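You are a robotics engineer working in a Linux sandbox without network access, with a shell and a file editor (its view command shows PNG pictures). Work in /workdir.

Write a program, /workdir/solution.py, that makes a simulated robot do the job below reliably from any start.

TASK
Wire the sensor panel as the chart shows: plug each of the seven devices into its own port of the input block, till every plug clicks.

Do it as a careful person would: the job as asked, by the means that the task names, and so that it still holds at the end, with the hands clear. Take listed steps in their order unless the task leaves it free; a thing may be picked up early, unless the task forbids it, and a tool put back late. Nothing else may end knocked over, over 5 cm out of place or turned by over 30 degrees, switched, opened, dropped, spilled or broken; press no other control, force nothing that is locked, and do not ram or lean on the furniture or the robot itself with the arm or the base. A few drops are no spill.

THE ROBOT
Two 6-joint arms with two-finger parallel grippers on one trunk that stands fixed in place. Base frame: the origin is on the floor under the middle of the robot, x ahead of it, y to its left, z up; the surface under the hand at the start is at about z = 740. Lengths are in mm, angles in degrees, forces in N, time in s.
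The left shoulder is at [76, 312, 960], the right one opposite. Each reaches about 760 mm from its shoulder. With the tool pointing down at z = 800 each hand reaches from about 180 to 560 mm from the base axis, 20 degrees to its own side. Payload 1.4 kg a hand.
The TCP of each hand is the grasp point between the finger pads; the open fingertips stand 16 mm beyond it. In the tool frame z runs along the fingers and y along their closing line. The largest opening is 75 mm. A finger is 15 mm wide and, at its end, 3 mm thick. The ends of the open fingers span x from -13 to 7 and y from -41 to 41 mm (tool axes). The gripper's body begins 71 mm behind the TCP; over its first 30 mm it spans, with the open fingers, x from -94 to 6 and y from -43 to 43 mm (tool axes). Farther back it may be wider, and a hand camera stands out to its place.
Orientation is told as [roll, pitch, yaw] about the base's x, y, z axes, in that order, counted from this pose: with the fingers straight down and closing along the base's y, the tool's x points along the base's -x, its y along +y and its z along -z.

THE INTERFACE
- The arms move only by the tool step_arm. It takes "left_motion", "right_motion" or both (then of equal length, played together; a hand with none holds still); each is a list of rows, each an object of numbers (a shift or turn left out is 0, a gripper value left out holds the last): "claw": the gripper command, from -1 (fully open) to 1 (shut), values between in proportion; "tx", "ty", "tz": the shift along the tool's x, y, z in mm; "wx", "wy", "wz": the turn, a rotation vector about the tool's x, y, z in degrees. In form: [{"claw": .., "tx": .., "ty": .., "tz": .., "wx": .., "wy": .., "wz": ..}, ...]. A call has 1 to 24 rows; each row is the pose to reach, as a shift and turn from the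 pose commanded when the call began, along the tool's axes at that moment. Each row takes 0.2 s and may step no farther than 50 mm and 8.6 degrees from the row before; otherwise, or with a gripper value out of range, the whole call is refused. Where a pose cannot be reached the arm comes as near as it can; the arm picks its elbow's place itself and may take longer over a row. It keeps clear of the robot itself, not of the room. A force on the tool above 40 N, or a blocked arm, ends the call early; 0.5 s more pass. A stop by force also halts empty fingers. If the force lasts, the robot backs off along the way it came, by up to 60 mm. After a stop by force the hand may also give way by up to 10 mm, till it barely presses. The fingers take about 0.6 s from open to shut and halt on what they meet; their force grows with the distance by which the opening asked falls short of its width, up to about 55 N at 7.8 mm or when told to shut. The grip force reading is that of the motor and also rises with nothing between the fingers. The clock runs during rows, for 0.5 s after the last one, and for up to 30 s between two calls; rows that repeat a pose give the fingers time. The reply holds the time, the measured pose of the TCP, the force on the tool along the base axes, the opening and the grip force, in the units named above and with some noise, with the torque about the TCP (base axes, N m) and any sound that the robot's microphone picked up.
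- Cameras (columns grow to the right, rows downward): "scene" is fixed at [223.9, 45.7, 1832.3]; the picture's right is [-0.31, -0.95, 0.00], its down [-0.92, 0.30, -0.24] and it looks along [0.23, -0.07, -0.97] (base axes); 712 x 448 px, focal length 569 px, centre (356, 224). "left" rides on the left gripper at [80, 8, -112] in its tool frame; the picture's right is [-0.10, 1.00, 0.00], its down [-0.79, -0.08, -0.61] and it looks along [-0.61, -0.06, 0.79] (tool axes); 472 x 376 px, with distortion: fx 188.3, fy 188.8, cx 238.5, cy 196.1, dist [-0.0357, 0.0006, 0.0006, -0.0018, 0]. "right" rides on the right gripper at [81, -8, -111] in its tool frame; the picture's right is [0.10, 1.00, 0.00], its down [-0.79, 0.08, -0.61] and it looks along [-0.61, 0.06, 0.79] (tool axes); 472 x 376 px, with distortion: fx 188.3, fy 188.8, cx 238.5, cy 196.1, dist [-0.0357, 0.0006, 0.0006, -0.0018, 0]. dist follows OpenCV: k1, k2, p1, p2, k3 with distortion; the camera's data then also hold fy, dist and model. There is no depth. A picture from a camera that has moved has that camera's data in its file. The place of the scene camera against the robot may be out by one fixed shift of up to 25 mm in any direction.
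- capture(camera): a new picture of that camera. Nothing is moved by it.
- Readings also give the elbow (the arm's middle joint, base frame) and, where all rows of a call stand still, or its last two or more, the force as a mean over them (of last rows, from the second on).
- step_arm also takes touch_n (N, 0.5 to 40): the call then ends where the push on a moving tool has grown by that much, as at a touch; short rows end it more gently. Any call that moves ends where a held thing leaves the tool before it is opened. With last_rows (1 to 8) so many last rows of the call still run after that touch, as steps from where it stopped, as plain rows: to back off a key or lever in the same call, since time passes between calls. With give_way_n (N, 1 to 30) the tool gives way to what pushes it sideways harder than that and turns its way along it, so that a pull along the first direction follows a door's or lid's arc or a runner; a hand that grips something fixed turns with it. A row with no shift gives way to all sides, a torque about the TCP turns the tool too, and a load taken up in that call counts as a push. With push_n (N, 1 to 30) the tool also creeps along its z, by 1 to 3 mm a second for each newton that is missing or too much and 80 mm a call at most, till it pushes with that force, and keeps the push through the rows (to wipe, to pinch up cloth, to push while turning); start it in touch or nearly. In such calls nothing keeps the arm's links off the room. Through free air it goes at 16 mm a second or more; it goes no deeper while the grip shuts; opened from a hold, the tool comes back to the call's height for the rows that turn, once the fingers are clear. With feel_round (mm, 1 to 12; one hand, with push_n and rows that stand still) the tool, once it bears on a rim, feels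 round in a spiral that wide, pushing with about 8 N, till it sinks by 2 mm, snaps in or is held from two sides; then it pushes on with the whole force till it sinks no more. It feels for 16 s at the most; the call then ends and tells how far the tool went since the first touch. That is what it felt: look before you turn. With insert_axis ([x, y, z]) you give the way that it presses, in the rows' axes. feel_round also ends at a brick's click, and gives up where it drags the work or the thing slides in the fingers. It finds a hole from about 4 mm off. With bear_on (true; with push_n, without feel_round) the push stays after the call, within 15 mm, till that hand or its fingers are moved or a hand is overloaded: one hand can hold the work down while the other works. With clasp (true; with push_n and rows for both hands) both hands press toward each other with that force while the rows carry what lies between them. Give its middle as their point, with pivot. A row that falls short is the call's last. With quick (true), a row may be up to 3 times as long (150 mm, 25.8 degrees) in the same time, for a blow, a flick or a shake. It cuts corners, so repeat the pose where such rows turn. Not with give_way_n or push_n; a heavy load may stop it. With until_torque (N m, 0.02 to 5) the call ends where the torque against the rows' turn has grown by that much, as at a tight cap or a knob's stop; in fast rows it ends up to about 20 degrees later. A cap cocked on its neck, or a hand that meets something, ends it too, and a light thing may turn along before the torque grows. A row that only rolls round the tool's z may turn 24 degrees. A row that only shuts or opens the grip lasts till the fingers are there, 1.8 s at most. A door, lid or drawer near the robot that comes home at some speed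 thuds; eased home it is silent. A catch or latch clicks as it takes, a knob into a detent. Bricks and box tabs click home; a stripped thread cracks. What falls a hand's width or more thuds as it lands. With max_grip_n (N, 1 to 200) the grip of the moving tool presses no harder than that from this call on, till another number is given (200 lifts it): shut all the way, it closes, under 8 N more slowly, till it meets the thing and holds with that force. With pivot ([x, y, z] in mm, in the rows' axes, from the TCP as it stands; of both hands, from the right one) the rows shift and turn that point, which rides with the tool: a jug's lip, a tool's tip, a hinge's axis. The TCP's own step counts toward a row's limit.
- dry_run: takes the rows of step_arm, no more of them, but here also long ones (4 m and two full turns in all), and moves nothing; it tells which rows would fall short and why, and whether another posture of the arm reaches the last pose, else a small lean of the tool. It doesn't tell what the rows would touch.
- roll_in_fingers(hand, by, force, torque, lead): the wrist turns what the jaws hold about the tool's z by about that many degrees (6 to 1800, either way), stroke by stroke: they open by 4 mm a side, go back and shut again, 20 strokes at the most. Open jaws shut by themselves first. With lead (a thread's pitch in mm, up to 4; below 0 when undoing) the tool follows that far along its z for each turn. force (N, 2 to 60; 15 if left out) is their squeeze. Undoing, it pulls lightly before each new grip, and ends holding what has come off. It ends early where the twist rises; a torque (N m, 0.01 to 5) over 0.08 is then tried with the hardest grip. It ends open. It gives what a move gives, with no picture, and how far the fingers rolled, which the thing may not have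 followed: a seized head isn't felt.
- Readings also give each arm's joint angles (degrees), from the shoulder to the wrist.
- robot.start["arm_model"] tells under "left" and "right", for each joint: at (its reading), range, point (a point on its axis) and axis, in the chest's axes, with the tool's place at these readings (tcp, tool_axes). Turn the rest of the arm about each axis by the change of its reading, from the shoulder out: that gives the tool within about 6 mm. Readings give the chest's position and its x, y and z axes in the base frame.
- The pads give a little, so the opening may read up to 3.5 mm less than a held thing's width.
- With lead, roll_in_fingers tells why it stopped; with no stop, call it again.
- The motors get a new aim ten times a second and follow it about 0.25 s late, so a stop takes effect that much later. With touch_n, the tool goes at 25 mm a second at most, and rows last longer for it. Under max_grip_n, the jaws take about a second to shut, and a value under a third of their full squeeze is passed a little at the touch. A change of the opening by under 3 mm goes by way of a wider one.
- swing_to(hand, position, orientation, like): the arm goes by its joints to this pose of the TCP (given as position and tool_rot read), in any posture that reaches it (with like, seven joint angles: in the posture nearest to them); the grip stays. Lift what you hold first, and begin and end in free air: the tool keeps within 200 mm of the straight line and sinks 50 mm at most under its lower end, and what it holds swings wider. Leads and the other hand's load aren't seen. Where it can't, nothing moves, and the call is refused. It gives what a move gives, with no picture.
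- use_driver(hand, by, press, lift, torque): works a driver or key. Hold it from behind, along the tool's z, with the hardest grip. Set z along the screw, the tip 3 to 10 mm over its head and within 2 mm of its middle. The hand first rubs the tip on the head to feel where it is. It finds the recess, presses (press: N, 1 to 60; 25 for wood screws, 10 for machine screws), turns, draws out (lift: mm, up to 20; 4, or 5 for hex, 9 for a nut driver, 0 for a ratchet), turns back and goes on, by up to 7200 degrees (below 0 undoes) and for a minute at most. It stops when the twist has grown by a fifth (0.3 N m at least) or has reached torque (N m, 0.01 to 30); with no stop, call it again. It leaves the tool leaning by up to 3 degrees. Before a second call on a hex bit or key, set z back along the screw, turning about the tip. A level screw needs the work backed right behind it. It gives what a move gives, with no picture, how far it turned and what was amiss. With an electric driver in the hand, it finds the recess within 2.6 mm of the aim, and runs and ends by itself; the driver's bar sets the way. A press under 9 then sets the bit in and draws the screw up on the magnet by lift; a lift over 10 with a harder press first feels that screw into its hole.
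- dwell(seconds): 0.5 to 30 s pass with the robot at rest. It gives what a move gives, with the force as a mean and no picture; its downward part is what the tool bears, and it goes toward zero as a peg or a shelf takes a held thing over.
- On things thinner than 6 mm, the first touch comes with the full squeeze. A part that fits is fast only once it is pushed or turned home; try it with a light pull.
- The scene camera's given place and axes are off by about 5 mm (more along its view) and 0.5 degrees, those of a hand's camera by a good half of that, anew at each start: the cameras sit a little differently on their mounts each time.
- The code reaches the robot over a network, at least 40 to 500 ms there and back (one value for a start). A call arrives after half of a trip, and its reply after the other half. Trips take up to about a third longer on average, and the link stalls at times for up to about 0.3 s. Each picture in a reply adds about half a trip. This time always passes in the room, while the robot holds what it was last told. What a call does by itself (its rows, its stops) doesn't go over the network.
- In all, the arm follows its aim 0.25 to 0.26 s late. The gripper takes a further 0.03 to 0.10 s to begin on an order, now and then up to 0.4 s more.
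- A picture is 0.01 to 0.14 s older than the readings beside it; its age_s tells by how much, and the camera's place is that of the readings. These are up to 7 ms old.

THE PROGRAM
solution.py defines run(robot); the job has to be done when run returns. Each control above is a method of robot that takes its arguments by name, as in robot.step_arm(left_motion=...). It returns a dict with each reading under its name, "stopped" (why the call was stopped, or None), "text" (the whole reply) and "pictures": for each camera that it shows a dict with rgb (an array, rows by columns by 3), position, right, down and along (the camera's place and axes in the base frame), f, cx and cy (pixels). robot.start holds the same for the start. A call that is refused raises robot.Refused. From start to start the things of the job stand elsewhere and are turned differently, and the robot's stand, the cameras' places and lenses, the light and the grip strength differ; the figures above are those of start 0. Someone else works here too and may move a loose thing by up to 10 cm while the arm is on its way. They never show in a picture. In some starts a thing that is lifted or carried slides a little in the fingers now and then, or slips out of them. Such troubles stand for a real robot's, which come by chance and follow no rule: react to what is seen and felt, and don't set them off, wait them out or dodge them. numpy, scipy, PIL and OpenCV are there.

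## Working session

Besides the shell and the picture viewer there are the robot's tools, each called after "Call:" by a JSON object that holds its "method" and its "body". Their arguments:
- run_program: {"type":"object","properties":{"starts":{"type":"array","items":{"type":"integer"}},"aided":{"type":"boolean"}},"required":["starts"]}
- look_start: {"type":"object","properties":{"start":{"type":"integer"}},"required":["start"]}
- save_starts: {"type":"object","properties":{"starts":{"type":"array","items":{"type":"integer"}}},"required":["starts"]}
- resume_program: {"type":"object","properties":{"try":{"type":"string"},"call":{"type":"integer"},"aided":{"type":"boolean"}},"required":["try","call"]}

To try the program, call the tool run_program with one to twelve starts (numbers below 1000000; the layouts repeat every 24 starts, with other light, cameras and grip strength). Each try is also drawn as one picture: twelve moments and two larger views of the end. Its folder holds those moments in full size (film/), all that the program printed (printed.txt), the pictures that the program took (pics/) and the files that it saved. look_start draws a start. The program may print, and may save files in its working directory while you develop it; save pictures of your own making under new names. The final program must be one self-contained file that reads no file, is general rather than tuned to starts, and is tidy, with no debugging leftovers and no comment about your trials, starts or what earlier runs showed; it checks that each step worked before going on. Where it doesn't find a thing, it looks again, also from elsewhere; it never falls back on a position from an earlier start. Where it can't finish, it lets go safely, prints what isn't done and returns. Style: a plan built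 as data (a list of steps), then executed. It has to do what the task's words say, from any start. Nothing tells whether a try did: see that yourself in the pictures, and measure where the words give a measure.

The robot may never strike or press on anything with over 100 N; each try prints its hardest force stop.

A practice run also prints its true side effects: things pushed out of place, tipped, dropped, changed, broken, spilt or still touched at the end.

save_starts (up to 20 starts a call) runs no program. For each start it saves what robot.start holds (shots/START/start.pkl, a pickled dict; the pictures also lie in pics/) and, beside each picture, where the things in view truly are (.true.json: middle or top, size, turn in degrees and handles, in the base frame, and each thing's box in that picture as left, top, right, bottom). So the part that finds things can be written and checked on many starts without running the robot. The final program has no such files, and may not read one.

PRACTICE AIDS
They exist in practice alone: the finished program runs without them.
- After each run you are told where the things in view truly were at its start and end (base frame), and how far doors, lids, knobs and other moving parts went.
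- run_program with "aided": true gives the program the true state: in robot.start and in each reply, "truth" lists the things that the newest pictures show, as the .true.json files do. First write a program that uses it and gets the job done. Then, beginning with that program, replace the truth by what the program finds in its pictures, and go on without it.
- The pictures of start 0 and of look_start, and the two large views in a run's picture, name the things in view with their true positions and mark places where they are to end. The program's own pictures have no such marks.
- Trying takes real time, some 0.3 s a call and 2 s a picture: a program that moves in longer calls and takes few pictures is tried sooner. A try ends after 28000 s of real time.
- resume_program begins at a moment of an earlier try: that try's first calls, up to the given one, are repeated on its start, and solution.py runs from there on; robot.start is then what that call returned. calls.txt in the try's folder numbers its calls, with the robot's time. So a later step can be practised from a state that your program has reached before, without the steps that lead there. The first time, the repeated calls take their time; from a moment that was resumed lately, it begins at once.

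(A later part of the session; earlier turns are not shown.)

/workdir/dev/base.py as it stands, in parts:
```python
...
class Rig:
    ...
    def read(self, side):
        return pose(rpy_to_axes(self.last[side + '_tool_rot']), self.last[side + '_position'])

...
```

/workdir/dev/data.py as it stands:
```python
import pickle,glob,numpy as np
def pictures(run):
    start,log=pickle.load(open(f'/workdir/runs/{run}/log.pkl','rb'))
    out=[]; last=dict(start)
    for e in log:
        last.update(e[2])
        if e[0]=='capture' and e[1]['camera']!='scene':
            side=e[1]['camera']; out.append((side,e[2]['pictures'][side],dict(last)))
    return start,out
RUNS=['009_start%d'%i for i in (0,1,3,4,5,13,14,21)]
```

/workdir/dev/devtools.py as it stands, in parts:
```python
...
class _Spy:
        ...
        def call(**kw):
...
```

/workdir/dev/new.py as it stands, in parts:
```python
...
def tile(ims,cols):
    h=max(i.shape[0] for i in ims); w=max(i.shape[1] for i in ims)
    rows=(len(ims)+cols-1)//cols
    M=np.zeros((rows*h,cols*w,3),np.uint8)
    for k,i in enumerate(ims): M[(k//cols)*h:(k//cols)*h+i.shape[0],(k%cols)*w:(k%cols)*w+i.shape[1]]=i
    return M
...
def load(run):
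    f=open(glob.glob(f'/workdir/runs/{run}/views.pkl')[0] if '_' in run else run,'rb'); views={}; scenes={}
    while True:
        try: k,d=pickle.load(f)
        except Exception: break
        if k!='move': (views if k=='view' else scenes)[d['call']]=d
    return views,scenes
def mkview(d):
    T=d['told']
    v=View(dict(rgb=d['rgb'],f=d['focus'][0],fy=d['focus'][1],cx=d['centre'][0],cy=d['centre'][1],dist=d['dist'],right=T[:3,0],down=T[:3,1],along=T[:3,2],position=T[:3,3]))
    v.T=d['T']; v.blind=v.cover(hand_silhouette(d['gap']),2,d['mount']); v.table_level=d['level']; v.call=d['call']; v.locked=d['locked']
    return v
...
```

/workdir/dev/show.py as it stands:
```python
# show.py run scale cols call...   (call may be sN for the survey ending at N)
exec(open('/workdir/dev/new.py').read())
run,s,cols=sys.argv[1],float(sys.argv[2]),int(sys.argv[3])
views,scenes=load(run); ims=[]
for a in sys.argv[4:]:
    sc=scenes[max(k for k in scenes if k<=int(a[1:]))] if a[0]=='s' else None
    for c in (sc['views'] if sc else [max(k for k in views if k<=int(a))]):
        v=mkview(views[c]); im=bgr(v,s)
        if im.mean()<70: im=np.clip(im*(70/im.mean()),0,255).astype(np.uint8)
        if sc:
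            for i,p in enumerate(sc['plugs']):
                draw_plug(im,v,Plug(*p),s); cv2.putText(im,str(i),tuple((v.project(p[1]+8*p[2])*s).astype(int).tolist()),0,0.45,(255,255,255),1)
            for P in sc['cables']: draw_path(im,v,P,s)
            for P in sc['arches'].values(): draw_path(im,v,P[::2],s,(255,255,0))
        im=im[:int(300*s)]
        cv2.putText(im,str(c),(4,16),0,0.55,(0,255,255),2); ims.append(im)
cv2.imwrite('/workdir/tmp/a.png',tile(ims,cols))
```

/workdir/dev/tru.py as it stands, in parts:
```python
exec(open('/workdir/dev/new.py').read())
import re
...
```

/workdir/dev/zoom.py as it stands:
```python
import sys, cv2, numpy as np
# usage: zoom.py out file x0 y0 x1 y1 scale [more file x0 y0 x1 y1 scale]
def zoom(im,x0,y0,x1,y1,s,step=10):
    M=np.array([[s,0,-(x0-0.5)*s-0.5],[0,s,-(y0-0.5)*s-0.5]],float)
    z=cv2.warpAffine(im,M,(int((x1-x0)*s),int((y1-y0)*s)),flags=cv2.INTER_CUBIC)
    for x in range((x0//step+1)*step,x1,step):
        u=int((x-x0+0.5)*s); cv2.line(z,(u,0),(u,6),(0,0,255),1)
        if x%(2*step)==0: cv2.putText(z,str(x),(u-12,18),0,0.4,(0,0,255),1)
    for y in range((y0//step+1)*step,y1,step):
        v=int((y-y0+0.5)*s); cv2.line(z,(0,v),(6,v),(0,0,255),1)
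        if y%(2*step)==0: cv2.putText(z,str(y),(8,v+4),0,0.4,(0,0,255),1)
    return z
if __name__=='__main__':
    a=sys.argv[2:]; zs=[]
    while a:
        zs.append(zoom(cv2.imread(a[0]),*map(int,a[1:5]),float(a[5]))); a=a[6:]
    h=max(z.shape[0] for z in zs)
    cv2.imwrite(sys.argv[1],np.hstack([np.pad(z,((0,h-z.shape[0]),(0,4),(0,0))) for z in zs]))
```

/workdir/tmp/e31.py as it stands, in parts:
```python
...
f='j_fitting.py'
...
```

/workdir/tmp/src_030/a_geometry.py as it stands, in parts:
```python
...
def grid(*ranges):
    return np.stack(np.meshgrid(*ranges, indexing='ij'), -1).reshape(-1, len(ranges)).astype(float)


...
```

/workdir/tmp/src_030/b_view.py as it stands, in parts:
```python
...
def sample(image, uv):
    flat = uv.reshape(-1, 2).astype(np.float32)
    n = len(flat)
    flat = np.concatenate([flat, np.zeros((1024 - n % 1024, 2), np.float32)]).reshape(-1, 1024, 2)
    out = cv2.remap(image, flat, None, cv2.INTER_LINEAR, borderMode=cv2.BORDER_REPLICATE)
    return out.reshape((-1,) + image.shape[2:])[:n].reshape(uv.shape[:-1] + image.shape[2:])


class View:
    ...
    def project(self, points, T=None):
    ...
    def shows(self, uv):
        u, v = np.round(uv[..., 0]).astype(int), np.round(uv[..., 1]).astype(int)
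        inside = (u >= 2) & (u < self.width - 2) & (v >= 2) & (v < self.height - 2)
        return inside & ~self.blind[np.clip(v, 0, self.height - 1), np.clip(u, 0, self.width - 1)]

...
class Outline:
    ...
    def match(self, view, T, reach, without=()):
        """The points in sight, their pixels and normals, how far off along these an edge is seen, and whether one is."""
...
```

View /workdir/runs/031_start26/film.png

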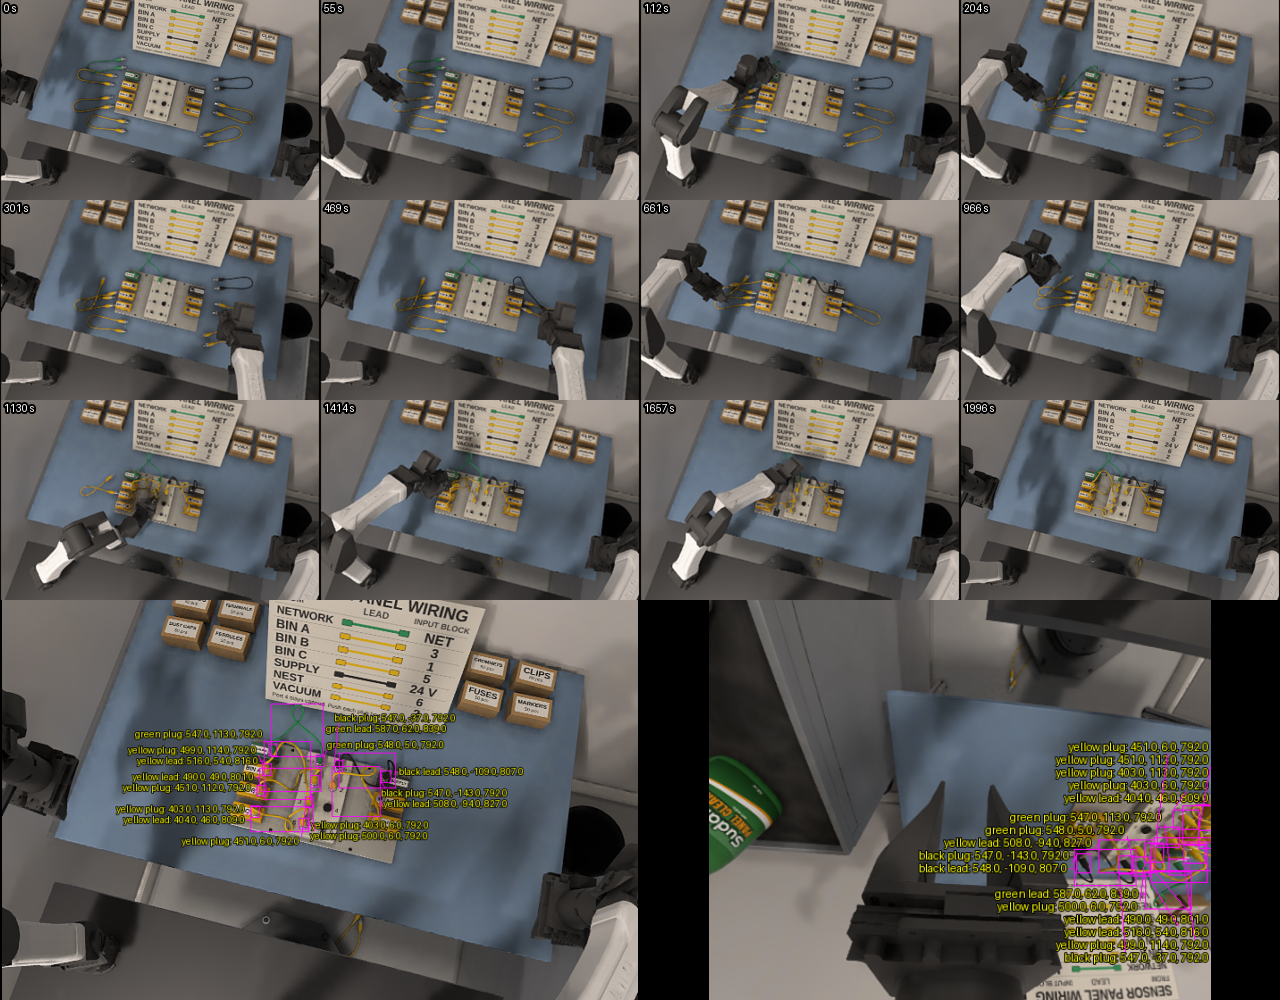

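```bash
cd /workdir && python3 dev/show.py 031_start26 0.85 3 s132 140 142 s155 && grep -E "^#1(3[2-9]|4[0-9]|5[0-6]) " runs/031_start26/trace.txt | grep -vE "follow|survey" | cut -c1-200
```

```text
#132 t318 c46 look right share 0.79 surprise [ 0.7  1.5  0.1  0.2 -0.1  0.2]
#132 t318 c54 === STEP ['SUPPLY']
#132 t318 c58 choices [(([ 157., -244.]), ([ 85., -15., -20.,  32.,  34.]), 17.5), (([ 117., -257.]), ([ 85., -15.,   0.,  32.,  34.]), 14.7)]
#132 t318 c58 chosen [ 85. -15.   0.  32.  34.]
#134 t336 c58 look right share 0.00 surprise [0. 0. 0. 0. 0. 0.]
#134 t336 c58 refit [ 0.37 -0.29  0.  ] 0 0 0.84 0.69
#136 t338 c58 look right share 0.00 surprise [0. 0. 0. 0. 0. 0.]
#136 t338 c58 refit [-0.9  1.5  0. ] -3 0 0.74 0.74
#136 t338 c58 settle [-0.34  0.3  -0.57]
#139 t342 c58 look right share 0.00 surprise [0. 0. 0. 0. 0. 0.]
#139 t342 c58 at grip, tool off [ 2.1 -0.4 -2.3] tips -2.4
#139 t342 c59 held back 34.9 deep -0.7 side -1.9 lean 85 score 0.69
#142 t346 c59 look right share 0.00 surprise [0. 0. 0. 0. 0. 0.]
#142 t346 c59 hold gap 14.3 slide -1.1 score 0.55 tip [33.5 -0.  14.7]
#142 t346 c59 SETBACK SUPPLY the grip is not fit for a socket
#142 t346 c60 place [-131. -361.    8.] 130 4.5
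#148 t361 c60 look right share 0.73 surprise [-0.43 -0.25 -0.01 -0.06  0.03 -0.19]
#150 t366 c60 look right share 0.79 surprise [-0.14  0.32  0.06  0.09  0.05  0.11]
#152 t370 c60 look right share 0.89 surprise [-0.06  0.22 -0.02  0.02  0.07  0.  ]
#152 t370 c61 route cost 1.9 length 0.8
#155 t379 c61 look right share 0.79 surprise [ 0.09  0.26  0.12  0.07 -0.    0.11]
#155 t379 c67 === STEP ['SUPPLY']
#155 t379 c69 choices [(([-162., -338.]), ([59.,  0.,  0., 32.]), 3.5), (([  99., -233.]), ([70.,  0., 20., 32., 34.]), 14.2)]
#155 t379 c69 chosen [59.  0.  0. 32.]
#155 t379 c70 route cost 9.9 length 3.5
#156 t393 c70   call step_arm right F [1.0, 0.4, 1.8] gap 31.8  ['heard: thud, thud']
```

View /workdir/tmp/a.png

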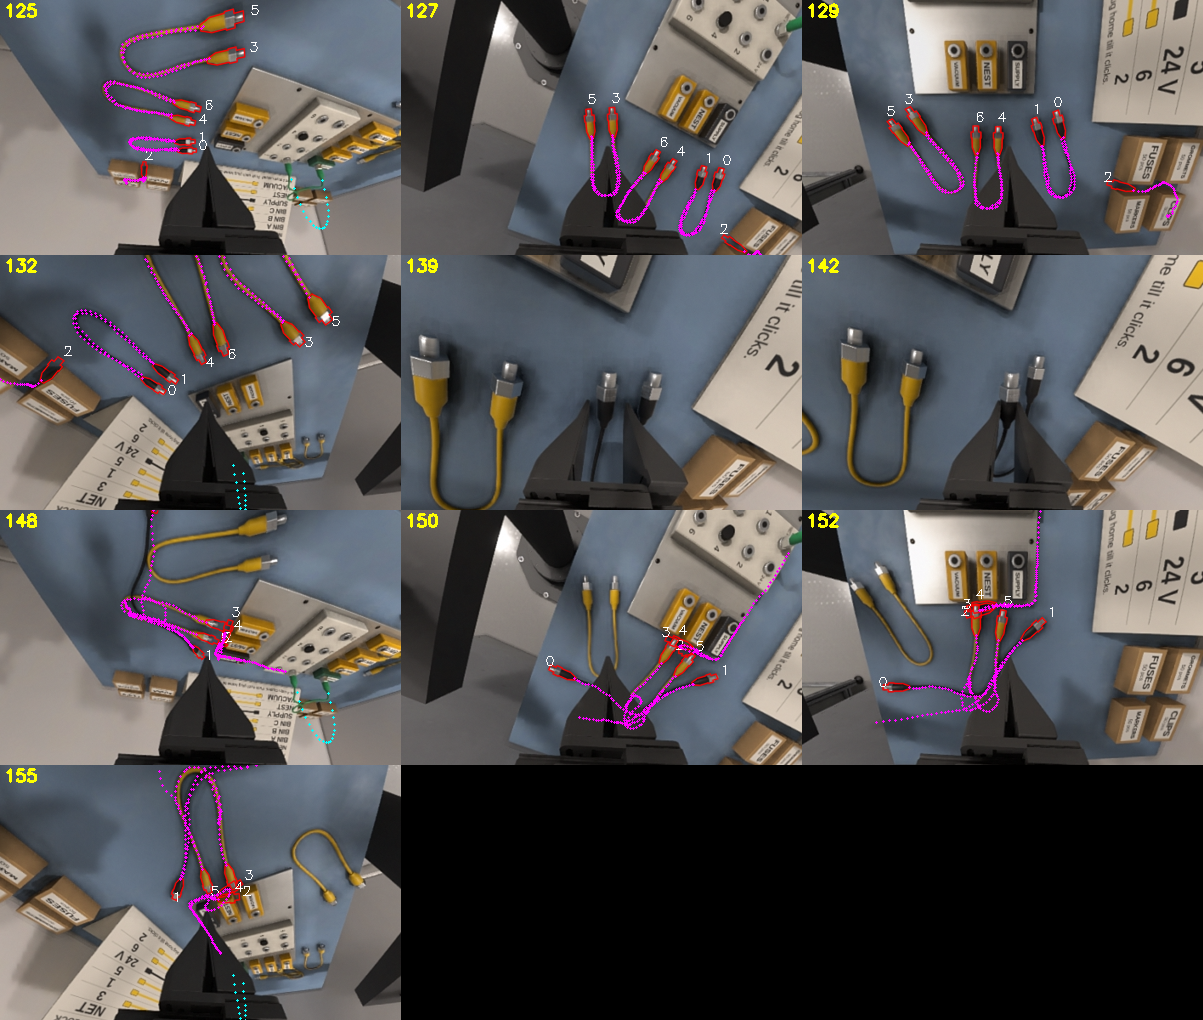

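```bash
cd /workdir && cat > dev/plan.py <<'EOF'
# plan.py RUN cols side call... : each picture projected on the table
exec(open('/workdir/dev/new.py').read())
views,scenes=load(sys.argv[1]); ims=[]; cols=int(sys.argv[2]); s=0.8; sg=1 if sys.argv[3]=='l' else -1
for a in sys.argv[4:]:
    c=max(k for k in views if k<=int(a)); v=mkview(views[c])
    xs=np.arange(200,-300,-1/s); ys=(np.arange(470,-30,-1/s) if sg>0 else np.arange(30,-470,-1/s))
    X=grid(xs,ys,[5]).reshape(len(xs),len(ys),3); uv=v.project(X)
    im=np.ascontiguousarray((sample(v.rgb,uv)*(100/v.rgb.mean())*v.shows(uv)[...,None])[...,::-1].clip(0,255).astype(np.uint8))
    cv2.putText(im,str(c),(4,16),0,0.55,(0,255,255),2); ims.append(im)
cv2.imwrite('/workdir/tmp/a.png',tile(ims,cols))
EOF
python3 dev/plan.py 031_start26 3 r 129 148 150 152 155 157; sed -n 143,158p runs/031_start26/calls.txt | cut -c1-200
```

```text
143 352.3 s step_arm
144 354.1 s step_arm
145 355.9 s step_arm
146 358.0 s step_arm
147 361.2 s step_arm
148 361.8 s capture
149 366.3 s step_arm
150 366.8 s capture
151 369.7 s step_arm
152 370.2 s capture
153 376.9 s step_arm
154 379.1 s step_arm
155 379.6 s capture
156 393.3 s step_arm
157 393.8 s capture
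158 395.9 s step_arm
```

View /workdir/tmp/a.png

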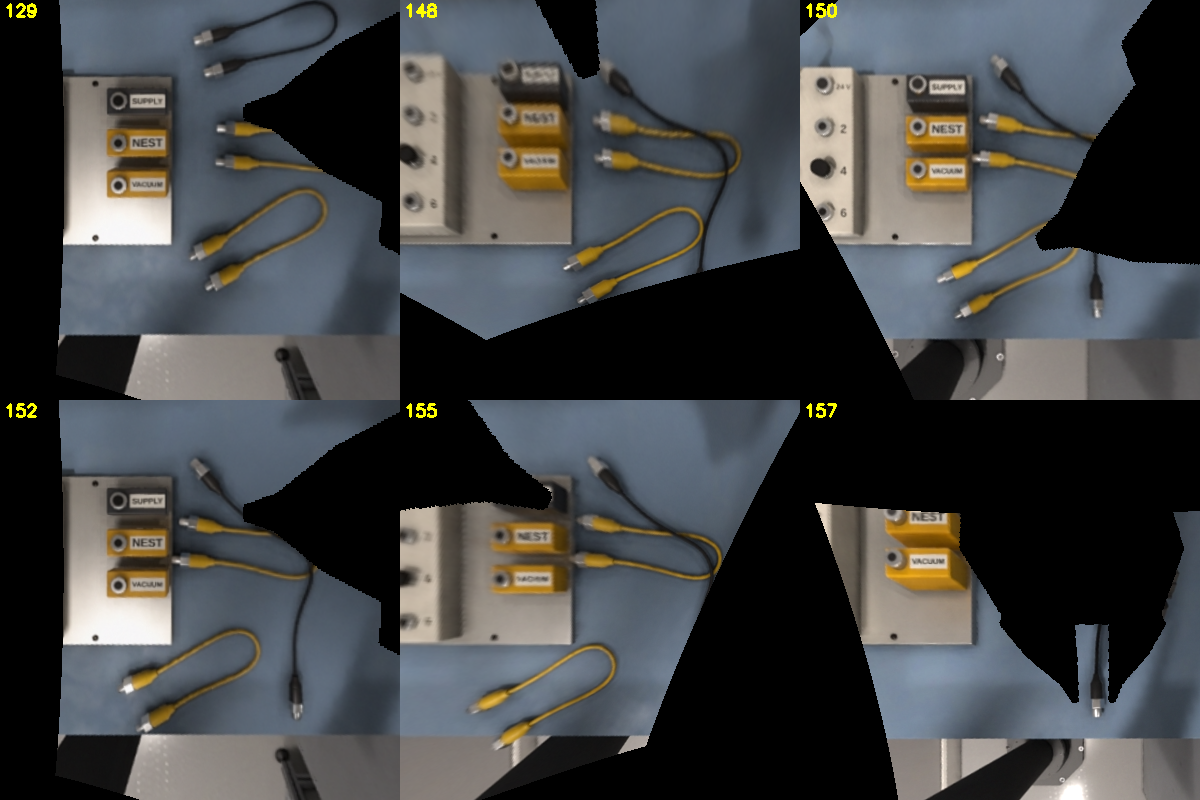

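```bash
cd /workdir && cat > dev/f.sh <<'EOF'
# f.sh RUN_startN from to [extra pattern]
grep -E "heard|DOUBT|PULL OUT|SETBACK|STEP \[|chosen|survey|ties|place |hang for|stopped${4:+|$4}" /workdir/runs/$1/trace.txt | awk -F'#' -v a=$2 -v b=$3 '{split($2,x," "); if (x[1]>=a && x[1]<=b) print}' | sed -E "s/ t[0-9]+ c[0-9]+ +/ /; s/call step_arm//; s/'//g; s/, /,/g; s/\.,/,/g; s/ +/ /g" | cut -c1-${W:-230}
EOF
chmod +x dev/f.sh; echo 28; dev/f.sh 031_start28 280 480 'pressed|pulled|hold gap'; echo; dev/f.sh 031_start28 530 565
```

```text
28
#292 survey [(0,y,0.75,32,-218,8,86,0),(1,y,0.84,-130,-194,8,108,0),(2,y,0.78,-10,-218,8,79,0),(3,y,0.84,-170,-206,8,108,0)] {(0,2): 0.88,(1,3): 0.89,(2,0): 0.89,(3,1): 0.9}
#292 === STEP [VACUUM]
#292 chosen [59. 0. 0. 32.]
#301 hold gap 14.3 slide 0.1 score 0.42 tip [30.6 0. 27.3]
#301 hang for [ -37. -308. 8.] 4.0 radius 250.0 give 0 [-52. -10. 105. 45. 43. -47.]
#305 hold gap 14.3 slide -0.4 score 0.39 tip [30.2 0. 27.1]
#311 pressed 1 False F [1.6,1.5,11.4] tip [ -3.1 1.7 -10. ] False
#312 right F [-0.9,0.7,3.3] gap 14.3 [heard: snap]
#312 pressed 1 True F [-0.9,0.7,3.3] tip [ -1.9 1.9 -13.9] True
#315 right F [-0.2,-3.0,-3.2] gap 14.2 [heard: pop]
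#325 survey [(0,y,0.84,-131,-193,8,108,0),(1,y,0.84,-170,-206,8,108,0)] {(0,1): 0.78,(1,0): 0.8}
#325 DOUBT {VACUUM} empty [VACUUM]
#325 === STEP [VACUUM]
#325 chosen [59. 0. 0. 32.]
#326 right F [1.0,0.0,3.6] gap 32.4 [heard: thud]
#334 hold gap 14.0 slide 0.7 score 0.58 tip [32.4 0. 28. ]
#334 hang for [ -56. -306. 8.] 4.0 radius 250.0 give 0 [-56. -12. 106. 50. 40. -52.]
#338 hold gap 13.9 slide -0.7 score 0.44 tip [31.8 0. 27.6]
#344 pressed 1 False F [-0.1,1.6,12.5] tip [-2.5 1.1 -9.9] False
#345 right F [-0.1,0.6,10.1] gap 14.6 [heard: snap]
#345 pressed 1 True F [-0.1,0.6,10.1] tip [ -2. 0.9 -13.3] True
#348 right F [-2.9,-2.6,-4.1] gap 14.1 [heard: pop]
#358 survey [(0,y,0.8,-86,-235,8,-168,0),(1,y,0.56,50,-289,8,155,0)] {(0,1): 0.82,(1,0): 0.81}
#358 DOUBT {VACUUM} empty [VACUUM]
#358 === STEP [VACUUM]
#358 chosen [ 63. 0. -10. 32.]
#359 right F [-7.7,-0.8,1.3] gap 32.5 [heard: thud]
#360 SETBACK VACUUM the plug is not where it was
#371 survey [(0,y,0.8,-41,-252,8,145,0),(1,y,0.8,-28,-326,8,86,0),(2,y,0.81,-88,-230,8,-172,0),(3,y,0.52,48,-291,8,158,0)] {(1,0): 0.78,(2,3): 0.91,(3,2): 0.85}
#371 === STEP [VACUUM]
#371 chosen [59. 0. 0. 32.]
#381 hold gap 14.1 slide 2.8 score 0.44 tip [33.4 0. 29.3]
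#381 hang for [ -56. -306. 8.] 4.0 radius 250.0 give 0 [-56. -12. 106. 51. 41. -52.]
#385 hold gap 14.1 slide -0.9 score 0.41 tip [32.7 0. 28.9]
#393 pulled 3 [ 8.6 -1.7 14.9]
#400 pulled 3 [ 7.7 -0.4 12.8]
#410 pulled 3 [-16.3 10.8 -22.2]
#411 pulled 10 [-15.3 12.2 -23.9]
#412 pulled 16 [-14.7 13.4 -23.5]
#413 pulled 22 [-13. 14. -21.9]
#414 pulled 28 [ -9.7 17.3 -17.9]
#425 pulled 3 [ -7.8 -0.2 -10.1]
#426 pulled 10 [-6.8 1.2 -7.9]
#427 pulled 16 [ 40.2 -12.6 44.5]
#429 pulled 3 [10.6 -1.2 34.8]
#430 SETBACK VACUUM the plug does not go in
#430 place [ -3. -328. 8.] 130 4.2
#444 survey [(0,y,0.67,49,-290,8,157,0),(1,y,0.82,-88,-230,8,-170,0),(2,y,0.77,-1,-328,8,128,0),(3,y,0.81,-81,-299,8,-153,0)] {(0,1): 0.9,(1,0): 0.91,(2,3): 0.89,(3,2): 0.89}
#444 === STEP [VACUUM]
#444 chosen [67. 0. 0. 32.]
#453 hold gap 14.5 slide 1.3 score 0.5 tip [33.8 -0. 23.3]
#453 hang for [ -75. -302. 8.] 4.1 radius 250.0 give 0 [-64. -17. 114. 50. 29. -57.]
#458 hold gap 14.5 slide -1.1 score 0.35 tip [32.9 -0. 22.8]
#465 pulled 3 [ 2.4 -0.2 -2.9]
#466 pulled 10 [ 3.1 -0.9 -0.8]
#467 pulled 16 [20.9 -0.2 25.3]

#536 survey [(0,y,0.72,-196,251,8,-92,0),(1,y,0.74,-38,218,8,-86,0),(2,y,0.77,-86,218,8,-90,0),(3,y,0.8,-154,249,8,-92,0)] {(0,3): 0.71,(1,2): 0.86,(2,1): 0.85,(3,0): 0.7}
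#536 === STEP [BIN A]
#536 chosen [59. 0. 0. 32.]
#546 hang for [ -8. 306. 8.] 4.0 radius 250.0 give 0 [ 5. -28. 121. 30. 85. -2.]
#547 left F [-0.5,-0.8,1.8] gap 0.1 [stopped in row 9 (left hand): the held thing left the tool; the commanded pose is now the measured one]
#547 SETBACK BIN A the lead has slipped out of the fingers
#559 survey [(0,y,0.73,-21,218,8,-81,0),(1,y,0.72,-196,251,8,-92,0),(2,y,0.78,-90,218,8,-93,0),(3,y,0.79,-154,249,8,-92,0)] {(0,2): 0.85,(1,3): 0.68,(2,0): 0.86,(3,1): 0.7}
#559 === STEP [BIN A]
#559 chosen [59. 0. 0. 32.]
#564 SETBACK BIN A a finger stands on something
```

```bash
cd /workdir && echo 29; dev/f.sh 031_start29 200 400; dev/f.sh 031_start29 490 820
```

```text
29
#208 survey [(0,y,0.71,-48,238,8,-90,0),(1,y,0.72,-88,236,8,-87,0),(2,y,0.52,11,219,8,-77,0),(3,y,0.55,-10,218,8,-72,0)] {(0,2): 0.82,(1,0): 0.63,(1,3): 0.64,(2,0): 0.82,(2,3): 0.85,(3,2): 0.82}
#208 === STEP [BIN B]
#208 chosen [59. 0. 0. 32.]
#217 hang for [-93. 295. 8.] 4.1 radius 250.0 give 0 [-21. -33. 123. 40. 64. -17.]
#221 SETBACK BIN B the plug has moved in the fingers
#221 place [-98. 295. 8.] -100 4.1
#235 survey [(0,y,0.61,-130,327,8,142,0),(1,y,0.69,-106,294,11,-96,-9),(2,y,0.52,-10,218,8,-75,0),(3,y,0.48,10,220,8,-78,0)] {(0,1): 0.82}
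#235 === STEP [BIN B]
#235 chosen [67. 8. 0. 32.]
#244 hang for [ 19. 304. 8.] 5.7 radius 250.0 give 0 [-15. -5. 114. 12. 68. -10.]
#275 SETBACK BIN B the plug does not go in
#275 place [-131. 229. 8.] -130 4.9
#289 survey [(0,y,0.77,-134,225,8,-154,0),(1,y,0.63,38,208,15,105,-20),(2,y,0.35,5,247,11,108,-8)] {(2,0): 0.73}
#289 === STEP [BIN B]
#289 chosen [59. 0. 0. 32.]
#299 hang for [-56. 306. 8.] 7.6 radius 250.0 give 0 [-20. -22. 119. 32. 65. -16.]
#312 left F [-0.8,1.8,14.6] gap 13.8 [heard: snap]
#326 survey [(0,y,0.74,-41,219,8,70,0),(1,y,0.61,24,226,8,-80,0),(2,y,0.62,0,218,8,-68,0)] {(1,2): 0.73,(2,1): 0.72}
#326 === STEP [1]
#326 ties [(([-41,219, 8.]),-0.04),(([ 24,226, 8.]),-0.78),(([ -0,218, 8.]),-0.76)]
#326 chosen [72. -8. 0. 32.]
#334 SETBACK 1 a finger stands on something
#347 survey [(0,y,0.62,24,226,8,-78,0),(1,y,0.63,0,218,8,-69,0),(2,y,0.74,-39,220,8,68,0)] {(0,1): 0.77,(1,0): 0.77}
#347 === STEP [1]
#347 ties [(([ 24,226, 8.]),-0.8),(([ -0,218, 8.]),-0.79),(([-39,220, 8.]),0.21)]
#347 chosen [100. 0. 0. 32. 34.]
#356 SETBACK 1 the grip is not fit for a socket
#356 place [-75. 302. 8.] 135 4.2
#372 survey [(0,y,0.73,-71,274,8,97,0),(1,y,0.62,24,226,8,-79,0),(2,y,0.63,0,218,8,-69,0)] {(1,2): 0.74,(2,1): 0.73}
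#372 === STEP [1]
#372 ties [(([-71,274, 8.]),-0.02),(([ 24,226, 8.]),-0.75),(([ -0,218, 8.]),-0.76)]
#372 chosen [72. 0. 0. 32.]
#492 right F [-9.7,-5.6,25.2] gap 14.2 [heard: snap]
#505 survey [(0,y,0.64,24,226,8,-79,0),(1,y,0.65,0,217,8,-69,0)] {(0,1): 0.73,(1,0): 0.72}
#505 === STEP [BIN A]
#505 chosen [59. 0. 0. 24.]
#515 hang for [-62. 287. 8.] 4.3 radius 250.0 give 0 [-16. -29. 122. 35. 69. -13.]
#530 left F [-5.8,5.6,24.3] gap 14.2 [heard: snap]
#544 survey [(0,y,0.69,-9,256,12,117,-10)] {}
#544 === STEP [3]
#544 ties [(([ -9,256, 12.]),0.1)]
#544 chosen [67. 0. 0. 32.]
#570 left F [-12.6,9.5,23.8] gap 14.1 [heard: snap]
#582 survey [] {}
#582 === STEP [BIN C]
#582 SETBACK BIN C no plug can be taken
#601 survey [] {}
#601 === STEP [BIN C]
#601 SETBACK BIN C no plug can be taken
#612 survey [(0,y,0.77,-52,-226,8,-33,0),(1,y,0.67,-205,-173,8,-98,0),(2,y,0.79,-93,-270,8,-45,0),(3,y,0.75,-170,-176,8,-101,0)] {(0,2): 0.92,(1,3): 0.78,(2,0): 0.92,(3,1): 0.76}
#612 === STEP [NEST]
#612 chosen [ 63. -8. -10. 32.]
#622 hang for [ -45. -295. 8.] 4.1 radius 250.0 give 0 [-26. -25. 123. 27. 60. -20.]
#663 right F [0.8,-1.8,5.1] gap 14.0 [heard: snap,stopped in row 4 (right hand): the arm was blocked; the commanded pose is now the measured one]
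#678 survey [(0,y,0.76,-31,-249,12,-104,-10),(1,y,0.58,-220,-527,8,-94,0)] {(0,NEST): 0.64}
#678 === STEP [6]
#678 ties [(([ -31,-249, 12.]),0.85)]
#678 chosen [73. 0. 0. 32.]
#701 right F [-3.7,-3.4,17.7] gap 14.1 [heard: snap]
#725 survey [(0,y,0.6,-221,-528,8,-92,0),(1,y,0.58,-162,-528,8,-88,0)] {(0,1): 0.53,(1,0): 0.53}
#725 chosen [ 70. -15. 0. 24. 89.]
#732 right F [0.1,0.9,1.3] gap 7.5 [stopped in row 2 (right hand): the force on the tool passed its limit at 40 N (the readings are from after the stop); the commanded pose is now the me]
#734 place [-161. 151. 8.] 130 5.3
#750 survey [(0,y,0.79,-190,125,8,153,0)] {}
#750 === STEP [BIN C]
#750 chosen [ 63. 0. -10. 32.]
#759 hang for [-104. 306. 8.] 4.0 radius 250.0 give 0 [-27. -34. 126. 34. 58. -18.]
#775 left F [-1.5,1.1,14.9] gap 14.1 [heard: snap]
#789 survey [(0,y,0.72,-111,253,8,103,0)] {(0,BIN C): 0.86}
#789 === STEP [5]
#789 ties [(([-111, 253, 8.]),1.06)]
#789 chosen [72. -8. 0. 32.]
#814 left F [-3.9,3.9,16.2] gap 14.1 [heard: snap]
```

```bash
cd /workdir && cat dev/new.py | head -60; cat > tmp/c1.py <<'EOF'
import re,glob,ast,sys,numpy as np
for d in sorted(glob.glob('/workdir/runs/031*')):
    print('==',d[-7:])
    last={1:None,-1:None}
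    for l in open(d+'/trace.txt'):
        m=re.match(r'#(\d+) t(\d+) c\d+ survey (\[.*?\]) (\{.*\})',l)
        if not m: continue
        P=ast.literal_eval(m.group(3)); L=ast.literal_eval(m.group(4))
        P=[p for p in P if p[2]>0.45 and p[1]=='y']
        if not P: continue
        sg=1 if np.mean([p[4] for p in P])>0 else -1
        U=[]
        for i,a in enumerate(P):
            for b in P[i+1:]:
                if max(L.get((a[0],b[0]),0),L.get((b[0],a[0]),0))>0.55 and abs((a[6]-b[6]+180)%360-180)<25 and np.hypot(a[3]-b[3],a[4]-b[4])<55:
                    U.append(((a[3]+b[3])//2,(a[4]+b[4])//2,a[6]))
        U=sorted(U)
        if last[sg] is None or any(min([np.hypot(u[0]-v[0],u[1]-v[1]) for v in last[sg]]+[99])>8 for u in U): print('  ',m.group(1),U)
        last[sg]=U
EOF
python3 tmp/c1.py
```

```text
import glob,os,sys,pickle,time
sys.path.insert(0,'/workdir/dev')
for _f in sorted(glob.glob('/workdir/src/*.py')):
    exec(compile(open(_f).read(),_f,'exec'))
from data import *
from zoom import zoom
np.set_printoptions(precision=2,suppress=True,linewidth=200)
def tile(ims,cols):
    h=max(i.shape[0] for i in ims); w=max(i.shape[1] for i in ims)
    rows=(len(ims)+cols-1)//cols
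    M=np.zeros((rows*h,cols*w,3),np.uint8)
    for k,i in enumerate(ims): M[(k//cols)*h:(k//cols)*h+i.shape[0],(k%cols)*w:(k%cols)*w+i.shape[1]]=i
    return M
def bgr(view,s=1):
    return cv2.resize(np.ascontiguousarray(view.rgb[:,:,::-1]).clip(0,255).astype(np.uint8),None,fx=s,fy=s,interpolation=cv2.INTER_CUBIC)
def overlay(view,M,T,s=2,without=()):
    im=bgr(view,s)
    idx,uv,n,off,found=M.match(view,T,2,without)
    for p,o,f in zip(uv,off,found):
        cv2.circle(im,tuple(((p+0.5)*s-0.5).round().astype(int)),1,(0,255,0) if f and abs(o)<0.8 else (0,0,255),-1)
    return im
def reading_of(rep,side):
    return pose(Rotation.from_euler('xyz',rep[side+'_tool_rot'],degrees=True).as_matrix()@DOWN_POSE,rep[side+'_position'])
def load(run):
    f=open(glob.glob(f'/workdir/runs/{run}/views.pkl')[0] if '_' in run else run,'rb'); views={}; scenes={}
    while True:
        try: k,d=pickle.load(f)
        except Exception: break
        if k!='move': (views if k=='view' else scenes)[d['call']]=d
    return views,scenes
def mkview(d):
    T=d['told']
    v=View(dict(rgb=d['rgb'],f=d['focus'][0],fy=d['focus'][1],cx=d['centre'][0],cy=d['centre'][1],dist=d['dist'],right=T[:3,0],down=T[:3,1],along=T[:3,2],position=T[:3,3]))
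    v.T=d['T']; v.blind=v.cover(hand_silhouette(d['gap']),2,d['mount']); v.table_level=d['level']; v.call=d['call']; v.locked=d['locked']
    return v
def mkarm(sc):
    a=Arm.__new__(Arm); vars(a).update(sc['arm']); a.chain=Chain.__new__(Chain); vars(a.chain).update(sc['chain']); return a
def draw_plug(im,v,p,s,col=(0,0,255)):
    toward=v.T[:3,3]-p.at(30); side=unit(np.cross(p.axis,toward))
    b=np.array([0,10.9,11,21.9,22,40,54]); r=plug_radius(b)
    P=np.vstack([p.at(b)+r[:,None]*side,(p.at(b)-r[:,None]*side)[::-1]])
    cv2.polylines(im,[np.round(((v.project(P)+.5)*s-.5)*8).astype(np.int32)],True,col,1,cv2.LINE_AA,3)
def draw_path(im,v,P,s,col=(255,0,255)):
    for u in v.project(P): cv2.circle(im,tuple(np.round((u+.5)*s-.5).astype(int).tolist()),1,col,-1)
def note(*a): pass
def keep(*a): pass
== start24
   33 [(-153, 278, -81), (-135, 179, -101), (28, 251, -113)]
   112 [(-136, -173, 95), (16, -254, 91)]
   149 [(-136, -173, 95), (21, -222, 84)]
   249 [(-136, 168, -102)]
== start25
   33 [(-154, 145, -72), (-129, 247, -98)]
   92 [(-154, 145, -72), (-129, 247, -97), (15, 218, -100)]
   131 [(-139, -271, 83), (17, -235, 89)]
   168 [(-139, -271, 83), (17, -219, 93)]
== start26
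   33 [(-158, 139, -87), (-73, 230, -70), (34, 250, -84)]
   71 [(-158, 138, -86), (-68, 224, -70), (-33, 227, -74)]
   132 [(-123, -246, 120), (18, -274, 89)]
   191 [(15, -219, 80)]
   265 [(-65, 225, -75), (-37, 230, -75)]
== start27
   33 [(-137, 169, -82)]
   70 [(-137, 169, -83), (22, 247, -97)]
   109 [(-146, -146, 80), (16, -254, 92)]
   145 [(-146, -146, 81), (14, -239, 92)]
== start28
   31 [(-175, 250, -93), (-66, 233, -92), (31, 267, -86)]
   70 [(-175, 250, -92), (-66, 232, -96), (31, 256, -91)]
   108 [(-150, -200, 108), (16, -254, 91)]
   135 [(-150, -200, 108), (13, -219, 82)]
   211 [(-175, 250, -92), (-62, 218, -91), (31, 255, -90)]
== start29
   33 [(-144, 118, -99), (17, 222, -80)]
   77 [(-68, 237, -90), (0, 218, -79)]
   96 [(-145, 108, -107), (-68, 237, -90), (0, 218, -80)]
   134 [(-188, -175, -102), (-153, -242, 90), (15, -254, 90)]
   326 [(12, 222, -80)]
== start30
   33 [(-162, 209, -82), (-68, 254, -88), (15, 262, -92)]
   71 [(-162, 209, -82), (-63, 236, -86), (9, 262, -95)]
   141 [(-162, 208, -82), (-58, 218, -80), (9, 250, -93)]
   206 [(-162, 208, -80), (8, 237, -90)]
   297 [(-162, 208, -81), (-48, 218, -75), (24, 221, -93)]
   398 [(-163, -264, 71), (15, -228, 85)]
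   434 [(-163, -264, 71), (14, -219, 78)]
   530 [(-52, 217, -91), (22, 221, -95)]
== start31
   33 [(-174, 199, -86), (-63, 283, -93), (43, 239, -90)]
   116 [(-130, -252, 74), (17, -282, 90)]
   140 [(-130, -253, 74), (20, -224, 68)]
   218 [(-174, 199, -84), (-63, 283, -93), (46, 218, -88)]
== start32
   33 [(-150, 268, -68), (-144, 150, -75), (47, 250, -105)]
   110 [(16, -254, 91)]
   144 [(13, -218, 93)]
   225 [(-150, 267, -66), (-144, 150, -74), (36, 218, -95)]
== start33
   33 [(-153, 168, -88), (21, 235, -97)]
   75 [(-154, 167, -89), (13, 219, -95)]
   125 [(-161, -188, 81), (16, -255, 91)]
   291 [(-161, -188, 81), (0, -218, 111)]
== start34
   30 [(-146, 172, -101), (16, 228, -92)]
   85 [(-146, 173, -101), (-78, 218, -102), (15, 222, -92)]
   127 [(-147, -117, 60), (16, -254, 91)]
   168 [(-147, -118, 61), (7, -218, 87)]
== start35
   33 [(-159, 200, -76), (-68, 255, -90), (22, 228, -108)]
   80 [(-159, 200, -77), (-65, 254, -88), (17, 218, -97)]
   166 [(-157, -232, 75), (16, -254, 90)]
   203 [(-157, -232, 75), (17, -218, 84)]
```

```bash
cd /workdir && ls runs | cut -c1-3 | uniq -c | tail -12 | tr '\n' ' '; cat > tmp/c2.py <<'EOF'
import re,glob,ast,sys,numpy as np
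n=0
for d in sorted(glob.glob('/workdir/runs/02[6-9]*')+glob.glob('/workdir/runs/031*')):
    near={1:None,-1:None}; done={1:False,-1:False}; ev={1:[],-1:[]}; sg=1
    for l in open(d+'/trace.txt'):
        m=re.match(r'#(\d+) t(\d+) c\d+ (.*)',l)
        if not m: continue
        c,t=int(m.group(1)),m.group(3)
        if t.startswith('look '): sg=1 if 'left' in t else -1
        if t.startswith(('=== STEP [','SETBACK','place','hang for')): ev[sg].append(re.sub(r'\s+',' ',t.replace('=== STEP ','').replace('SETBACK','!').replace("'",''))[:26])
        if t.startswith('choices'): ch=t
        if t.startswith('at grip') or t.startswith('chosen'): pass
        m=re.match(r'survey (\[.*?\]) (\{.*\})',t)
        if not m or done[sg]: continue
        try: P=ast.literal_eval(m.group(1))
        except Exception: continue
        P=[p for p in P if p[2]>0.45 and p[1]=='y']
        if near[sg] is None:
            Q=sorted(P,key=lambda p:p[3])[:2]
            if len(Q)==2 and Q[0][3]<-110: near[sg]=Q; ev[sg]=[]; n+=1
            else: done[sg]=True
            continue
        mv=[min([np.hypot(p[3]-q[3],p[4]-q[4]) for p in P]+[999]) for q in near[sg]]
        if min(mv)>7:
            done[sg]=True
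            took=any(e.startswith('hang') for e in ev[sg]) and ev[sg][0] in('[BIN C]','[NEST]')
            if not took: print(d[-11:],sg,c,[(q[3],q[4],q[6]) for q in near[sg]],np.round(mv),ev[sg])
        ev[sg]=[]
print(n)
EOF
python3 tmp/c2.py | cut -c1-220
```

```text
      3 020       6 021       1 022       3 023       1 024       1 025       3 026       6 027       8 028      12 029       4 030      12 031 /027_start1 1 115 [(-174, 139, -72), (-149, 250, -97)] [28. 61.] ['hang for [-45. 266. 8.] 14', '! NETWORK the plug does no', 'place [ 82. 295. 8.] -75 4']
/027_start5 1 99 [(-165, 122, -99), (-123, 116, -99)] [37. 28.] ['hang for [-82. 223. 8.] 37']
/027_start8 -1 204 [(-119, -267, 82), (-77, -274, 82)] [41. 52.] ['hang for [ -45. -266. 8.] ']
028_start12 1 145 [(-155, 169, -117), (-122, 246, -94)] [34. 47.] ['hang for [-45. 266. 8.] 19']
/028_start5 1 154 [(-164, 122, -99), (-123, 116, -99)] [152. 138.] ['hang for [-71. 239. 8.] 36', '! NETWORK the plug does no', 'place [ 82. 295. 8.] -75 4']
/029_start1 1 551 [(-174, 140, -72), (-149, 250, -97)] [134.  86.] ['hang for [-104. 306. 8.] 4']
/029_start1 -1 626 [(-159, -268, 82), (-118, -273, 82)] [80. 59.] ['hang for [ -8. -306. 8.] 4', '! NEST the lead has slippe']
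029_start10 1 508 [(-166, 177, -102), (-124, 169, -102)] [103.  71.] ['hang for [ 11. 308. 8.] 4.', '! BIN A the plug does not ', 'place [ -2. 295. 8.] -100 ']
029_start10 -1 824 [(-165, -107, 61), (-128, -127, 61)] [118. 104.] ['! NEST the grip is not fit', 'place [-131. -262. 8.] 130']
029_start11 -1 358 [(-178, -226, 75), (-137, -237, 75)] [48. 48.] ['hang for [ -56. -306. 8.] ']
029_start11 1 454 [(-179, 194, -76), (-138, 205, -76)] [126.  88.] ['hang for [-45. 295. 8.] 4.', '! BIN A the plug does not ', 'place [ -2. 295. 8.] -100 ']
029_start12 1 75 [(-155, 169, -118), (-122, 246, -94)] [11. 10.] ['hang for [-45. 266. 8.] 19']
029_start12 -1 159 [(-181, -145, 64), (-142, -163, 65)] [191. 148.] ['! SUPPLY the grip is not f', 'place [-130. -295. 8.] 100']
029_start18 1 462 [(-181, 242, -78), (-140, 249, -80)] [74. 46.] ['hang for [-104. 306. 8.] 4', '! BIN C the way to the soc', 'place [-131. 295. 8.] -130']
029_start18 -1 605 [(-188, -224, 100), (-148, -215, 100)] [110.  82.] ['hang for [ -8. -306. 8.] 4', '! NEST the plug does not g', 'place [ -2. -295. 8.] 100 ']
029_start20 1 749 [(-197, 174, -90), (-167, 297, -70)] [  7. 121.] ['hang for [-45. 295. 8.] 4.']
029_start20 -1 938 [(-127, -232, 63), (-90, -251, 63)] [138.  98.] ['hang for [ -8. -306. 8.] 4', '! NEST the plug does not g', 'place [ -2. -295. 8.] 100 ']
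029_start22 -1 178 [(-117, -271, 101), (-76, -263, 101)] [64. 49.] ['hang for [ -59. -253. 8.] ']
029_start22 1 253 [(-159, 170, -92), (-124, 249, -97)] [171. 105.] ['hang for [-75. 302. 8.] 4.']
/029_start4 -1 313 [(-170, -206, 108), (-130, -193, 108)] [130. 115.] ['hang for [ -56. -306. 8.] ']
/029_start4 1 473 [(-196, 253, -90), (-155, 250, -92)] [108.  69.] ['hang for [-104. 306. 8.] 4']
/029_start5 1 157 [(-164, 122, -99), (-123, 116, -99)] [ 8. 10.] ['hang for [-71. 239. 8.] 36']
/029_start5 -1 819 [(-206, -174, -99), (-173, -242, 91)] [204. 155.] ['hang for [ -8. -306. 8.] 4']
/029_start7 -1 379 [(-150, -247, 74), (-109, -258, 73)] [138.  97.] ['hang for [ -56. -306. 8.] ']
/029_start7 1 529 [(-195, 197, -86), (-154, 201, -86)] [152. 121.] ['hang for [-104. 306. 8.] 4']
/029_start8 1 568 [(-169, 260, -67), (-164, 145, -74)] [187. 240.] ['hang for [ -8. 306. 8.] 4.']
/029_start8 -1 784 [(-119, -267, 82), (-77, -273, 82)] [123.  81.] ['hang for [ -27. -302. 8.] ']
/029_start9 -1 381 [(-182, -184, 81), (-140, -191, 81)] [165. 123.] ['hang for [ -37. -308. 8.] ']
/029_start9 1 554 [(-175, 312, -99), (-174, 167, -87)] [ 97. 150.] ['hang for [-67. 309. 8.] 4.']
031_start24 1 249 [(-174, 275, -78), (-156, 183, -101)] [113.  22.] ['[BIN B]', 'hang for [-19. 309. 8.] 6.']
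031_start26 -1 155 [(-141, -256, 120), (-104, -236, 120)] [146. 106.] ['[SUPPLY]', '! SUPPLY the grip is not f', 'place [-131. -361. 8.] 130']
031_start26 1 265 [(-179, 137, -86), (-137, 141, -87)] [129.  96.] ['[BIN B]', 'hang for [-37. 308. 8.] 10']
031_start27 1 365 [(-165, 299, -77), (-158, 167, -82)] [136.  11.] ['[BIN A]', 'hang for [ -8. 306. 8.] 4.']
031_start28 -1 358 [(-170, -206, 108), (-130, -194, 108)] [89. 60.] ['[VACUUM]', 'hang for [ -56. -306. 8.] ']
031_start29 1 77 [(-165, 122, -99), (-123, 115, -99)] [12.  9.] ['[NETWORK]', 'hang for [-82. 223. 8.] 35']
031_start30 1 530 [(-182, 206, -82), (-141, 212, -82)] [102.  62.] ['[BIN B]', 'hang for [-126. 277. 8.] 4']
031_start32 1 415 [(-169, 260, -68), (-164, 145, -75)] [ 91. 144.] ['[BIN A]', 'hang for [ -8. 306. 8.] 4.']
031_start34 -1 643 [(-165, -107, 60), (-128, -127, 60)] [118. 104.] ['[NEST]', '! NEST the grip is not fit', 'place [-131. -262. 8.] 130']
72
```

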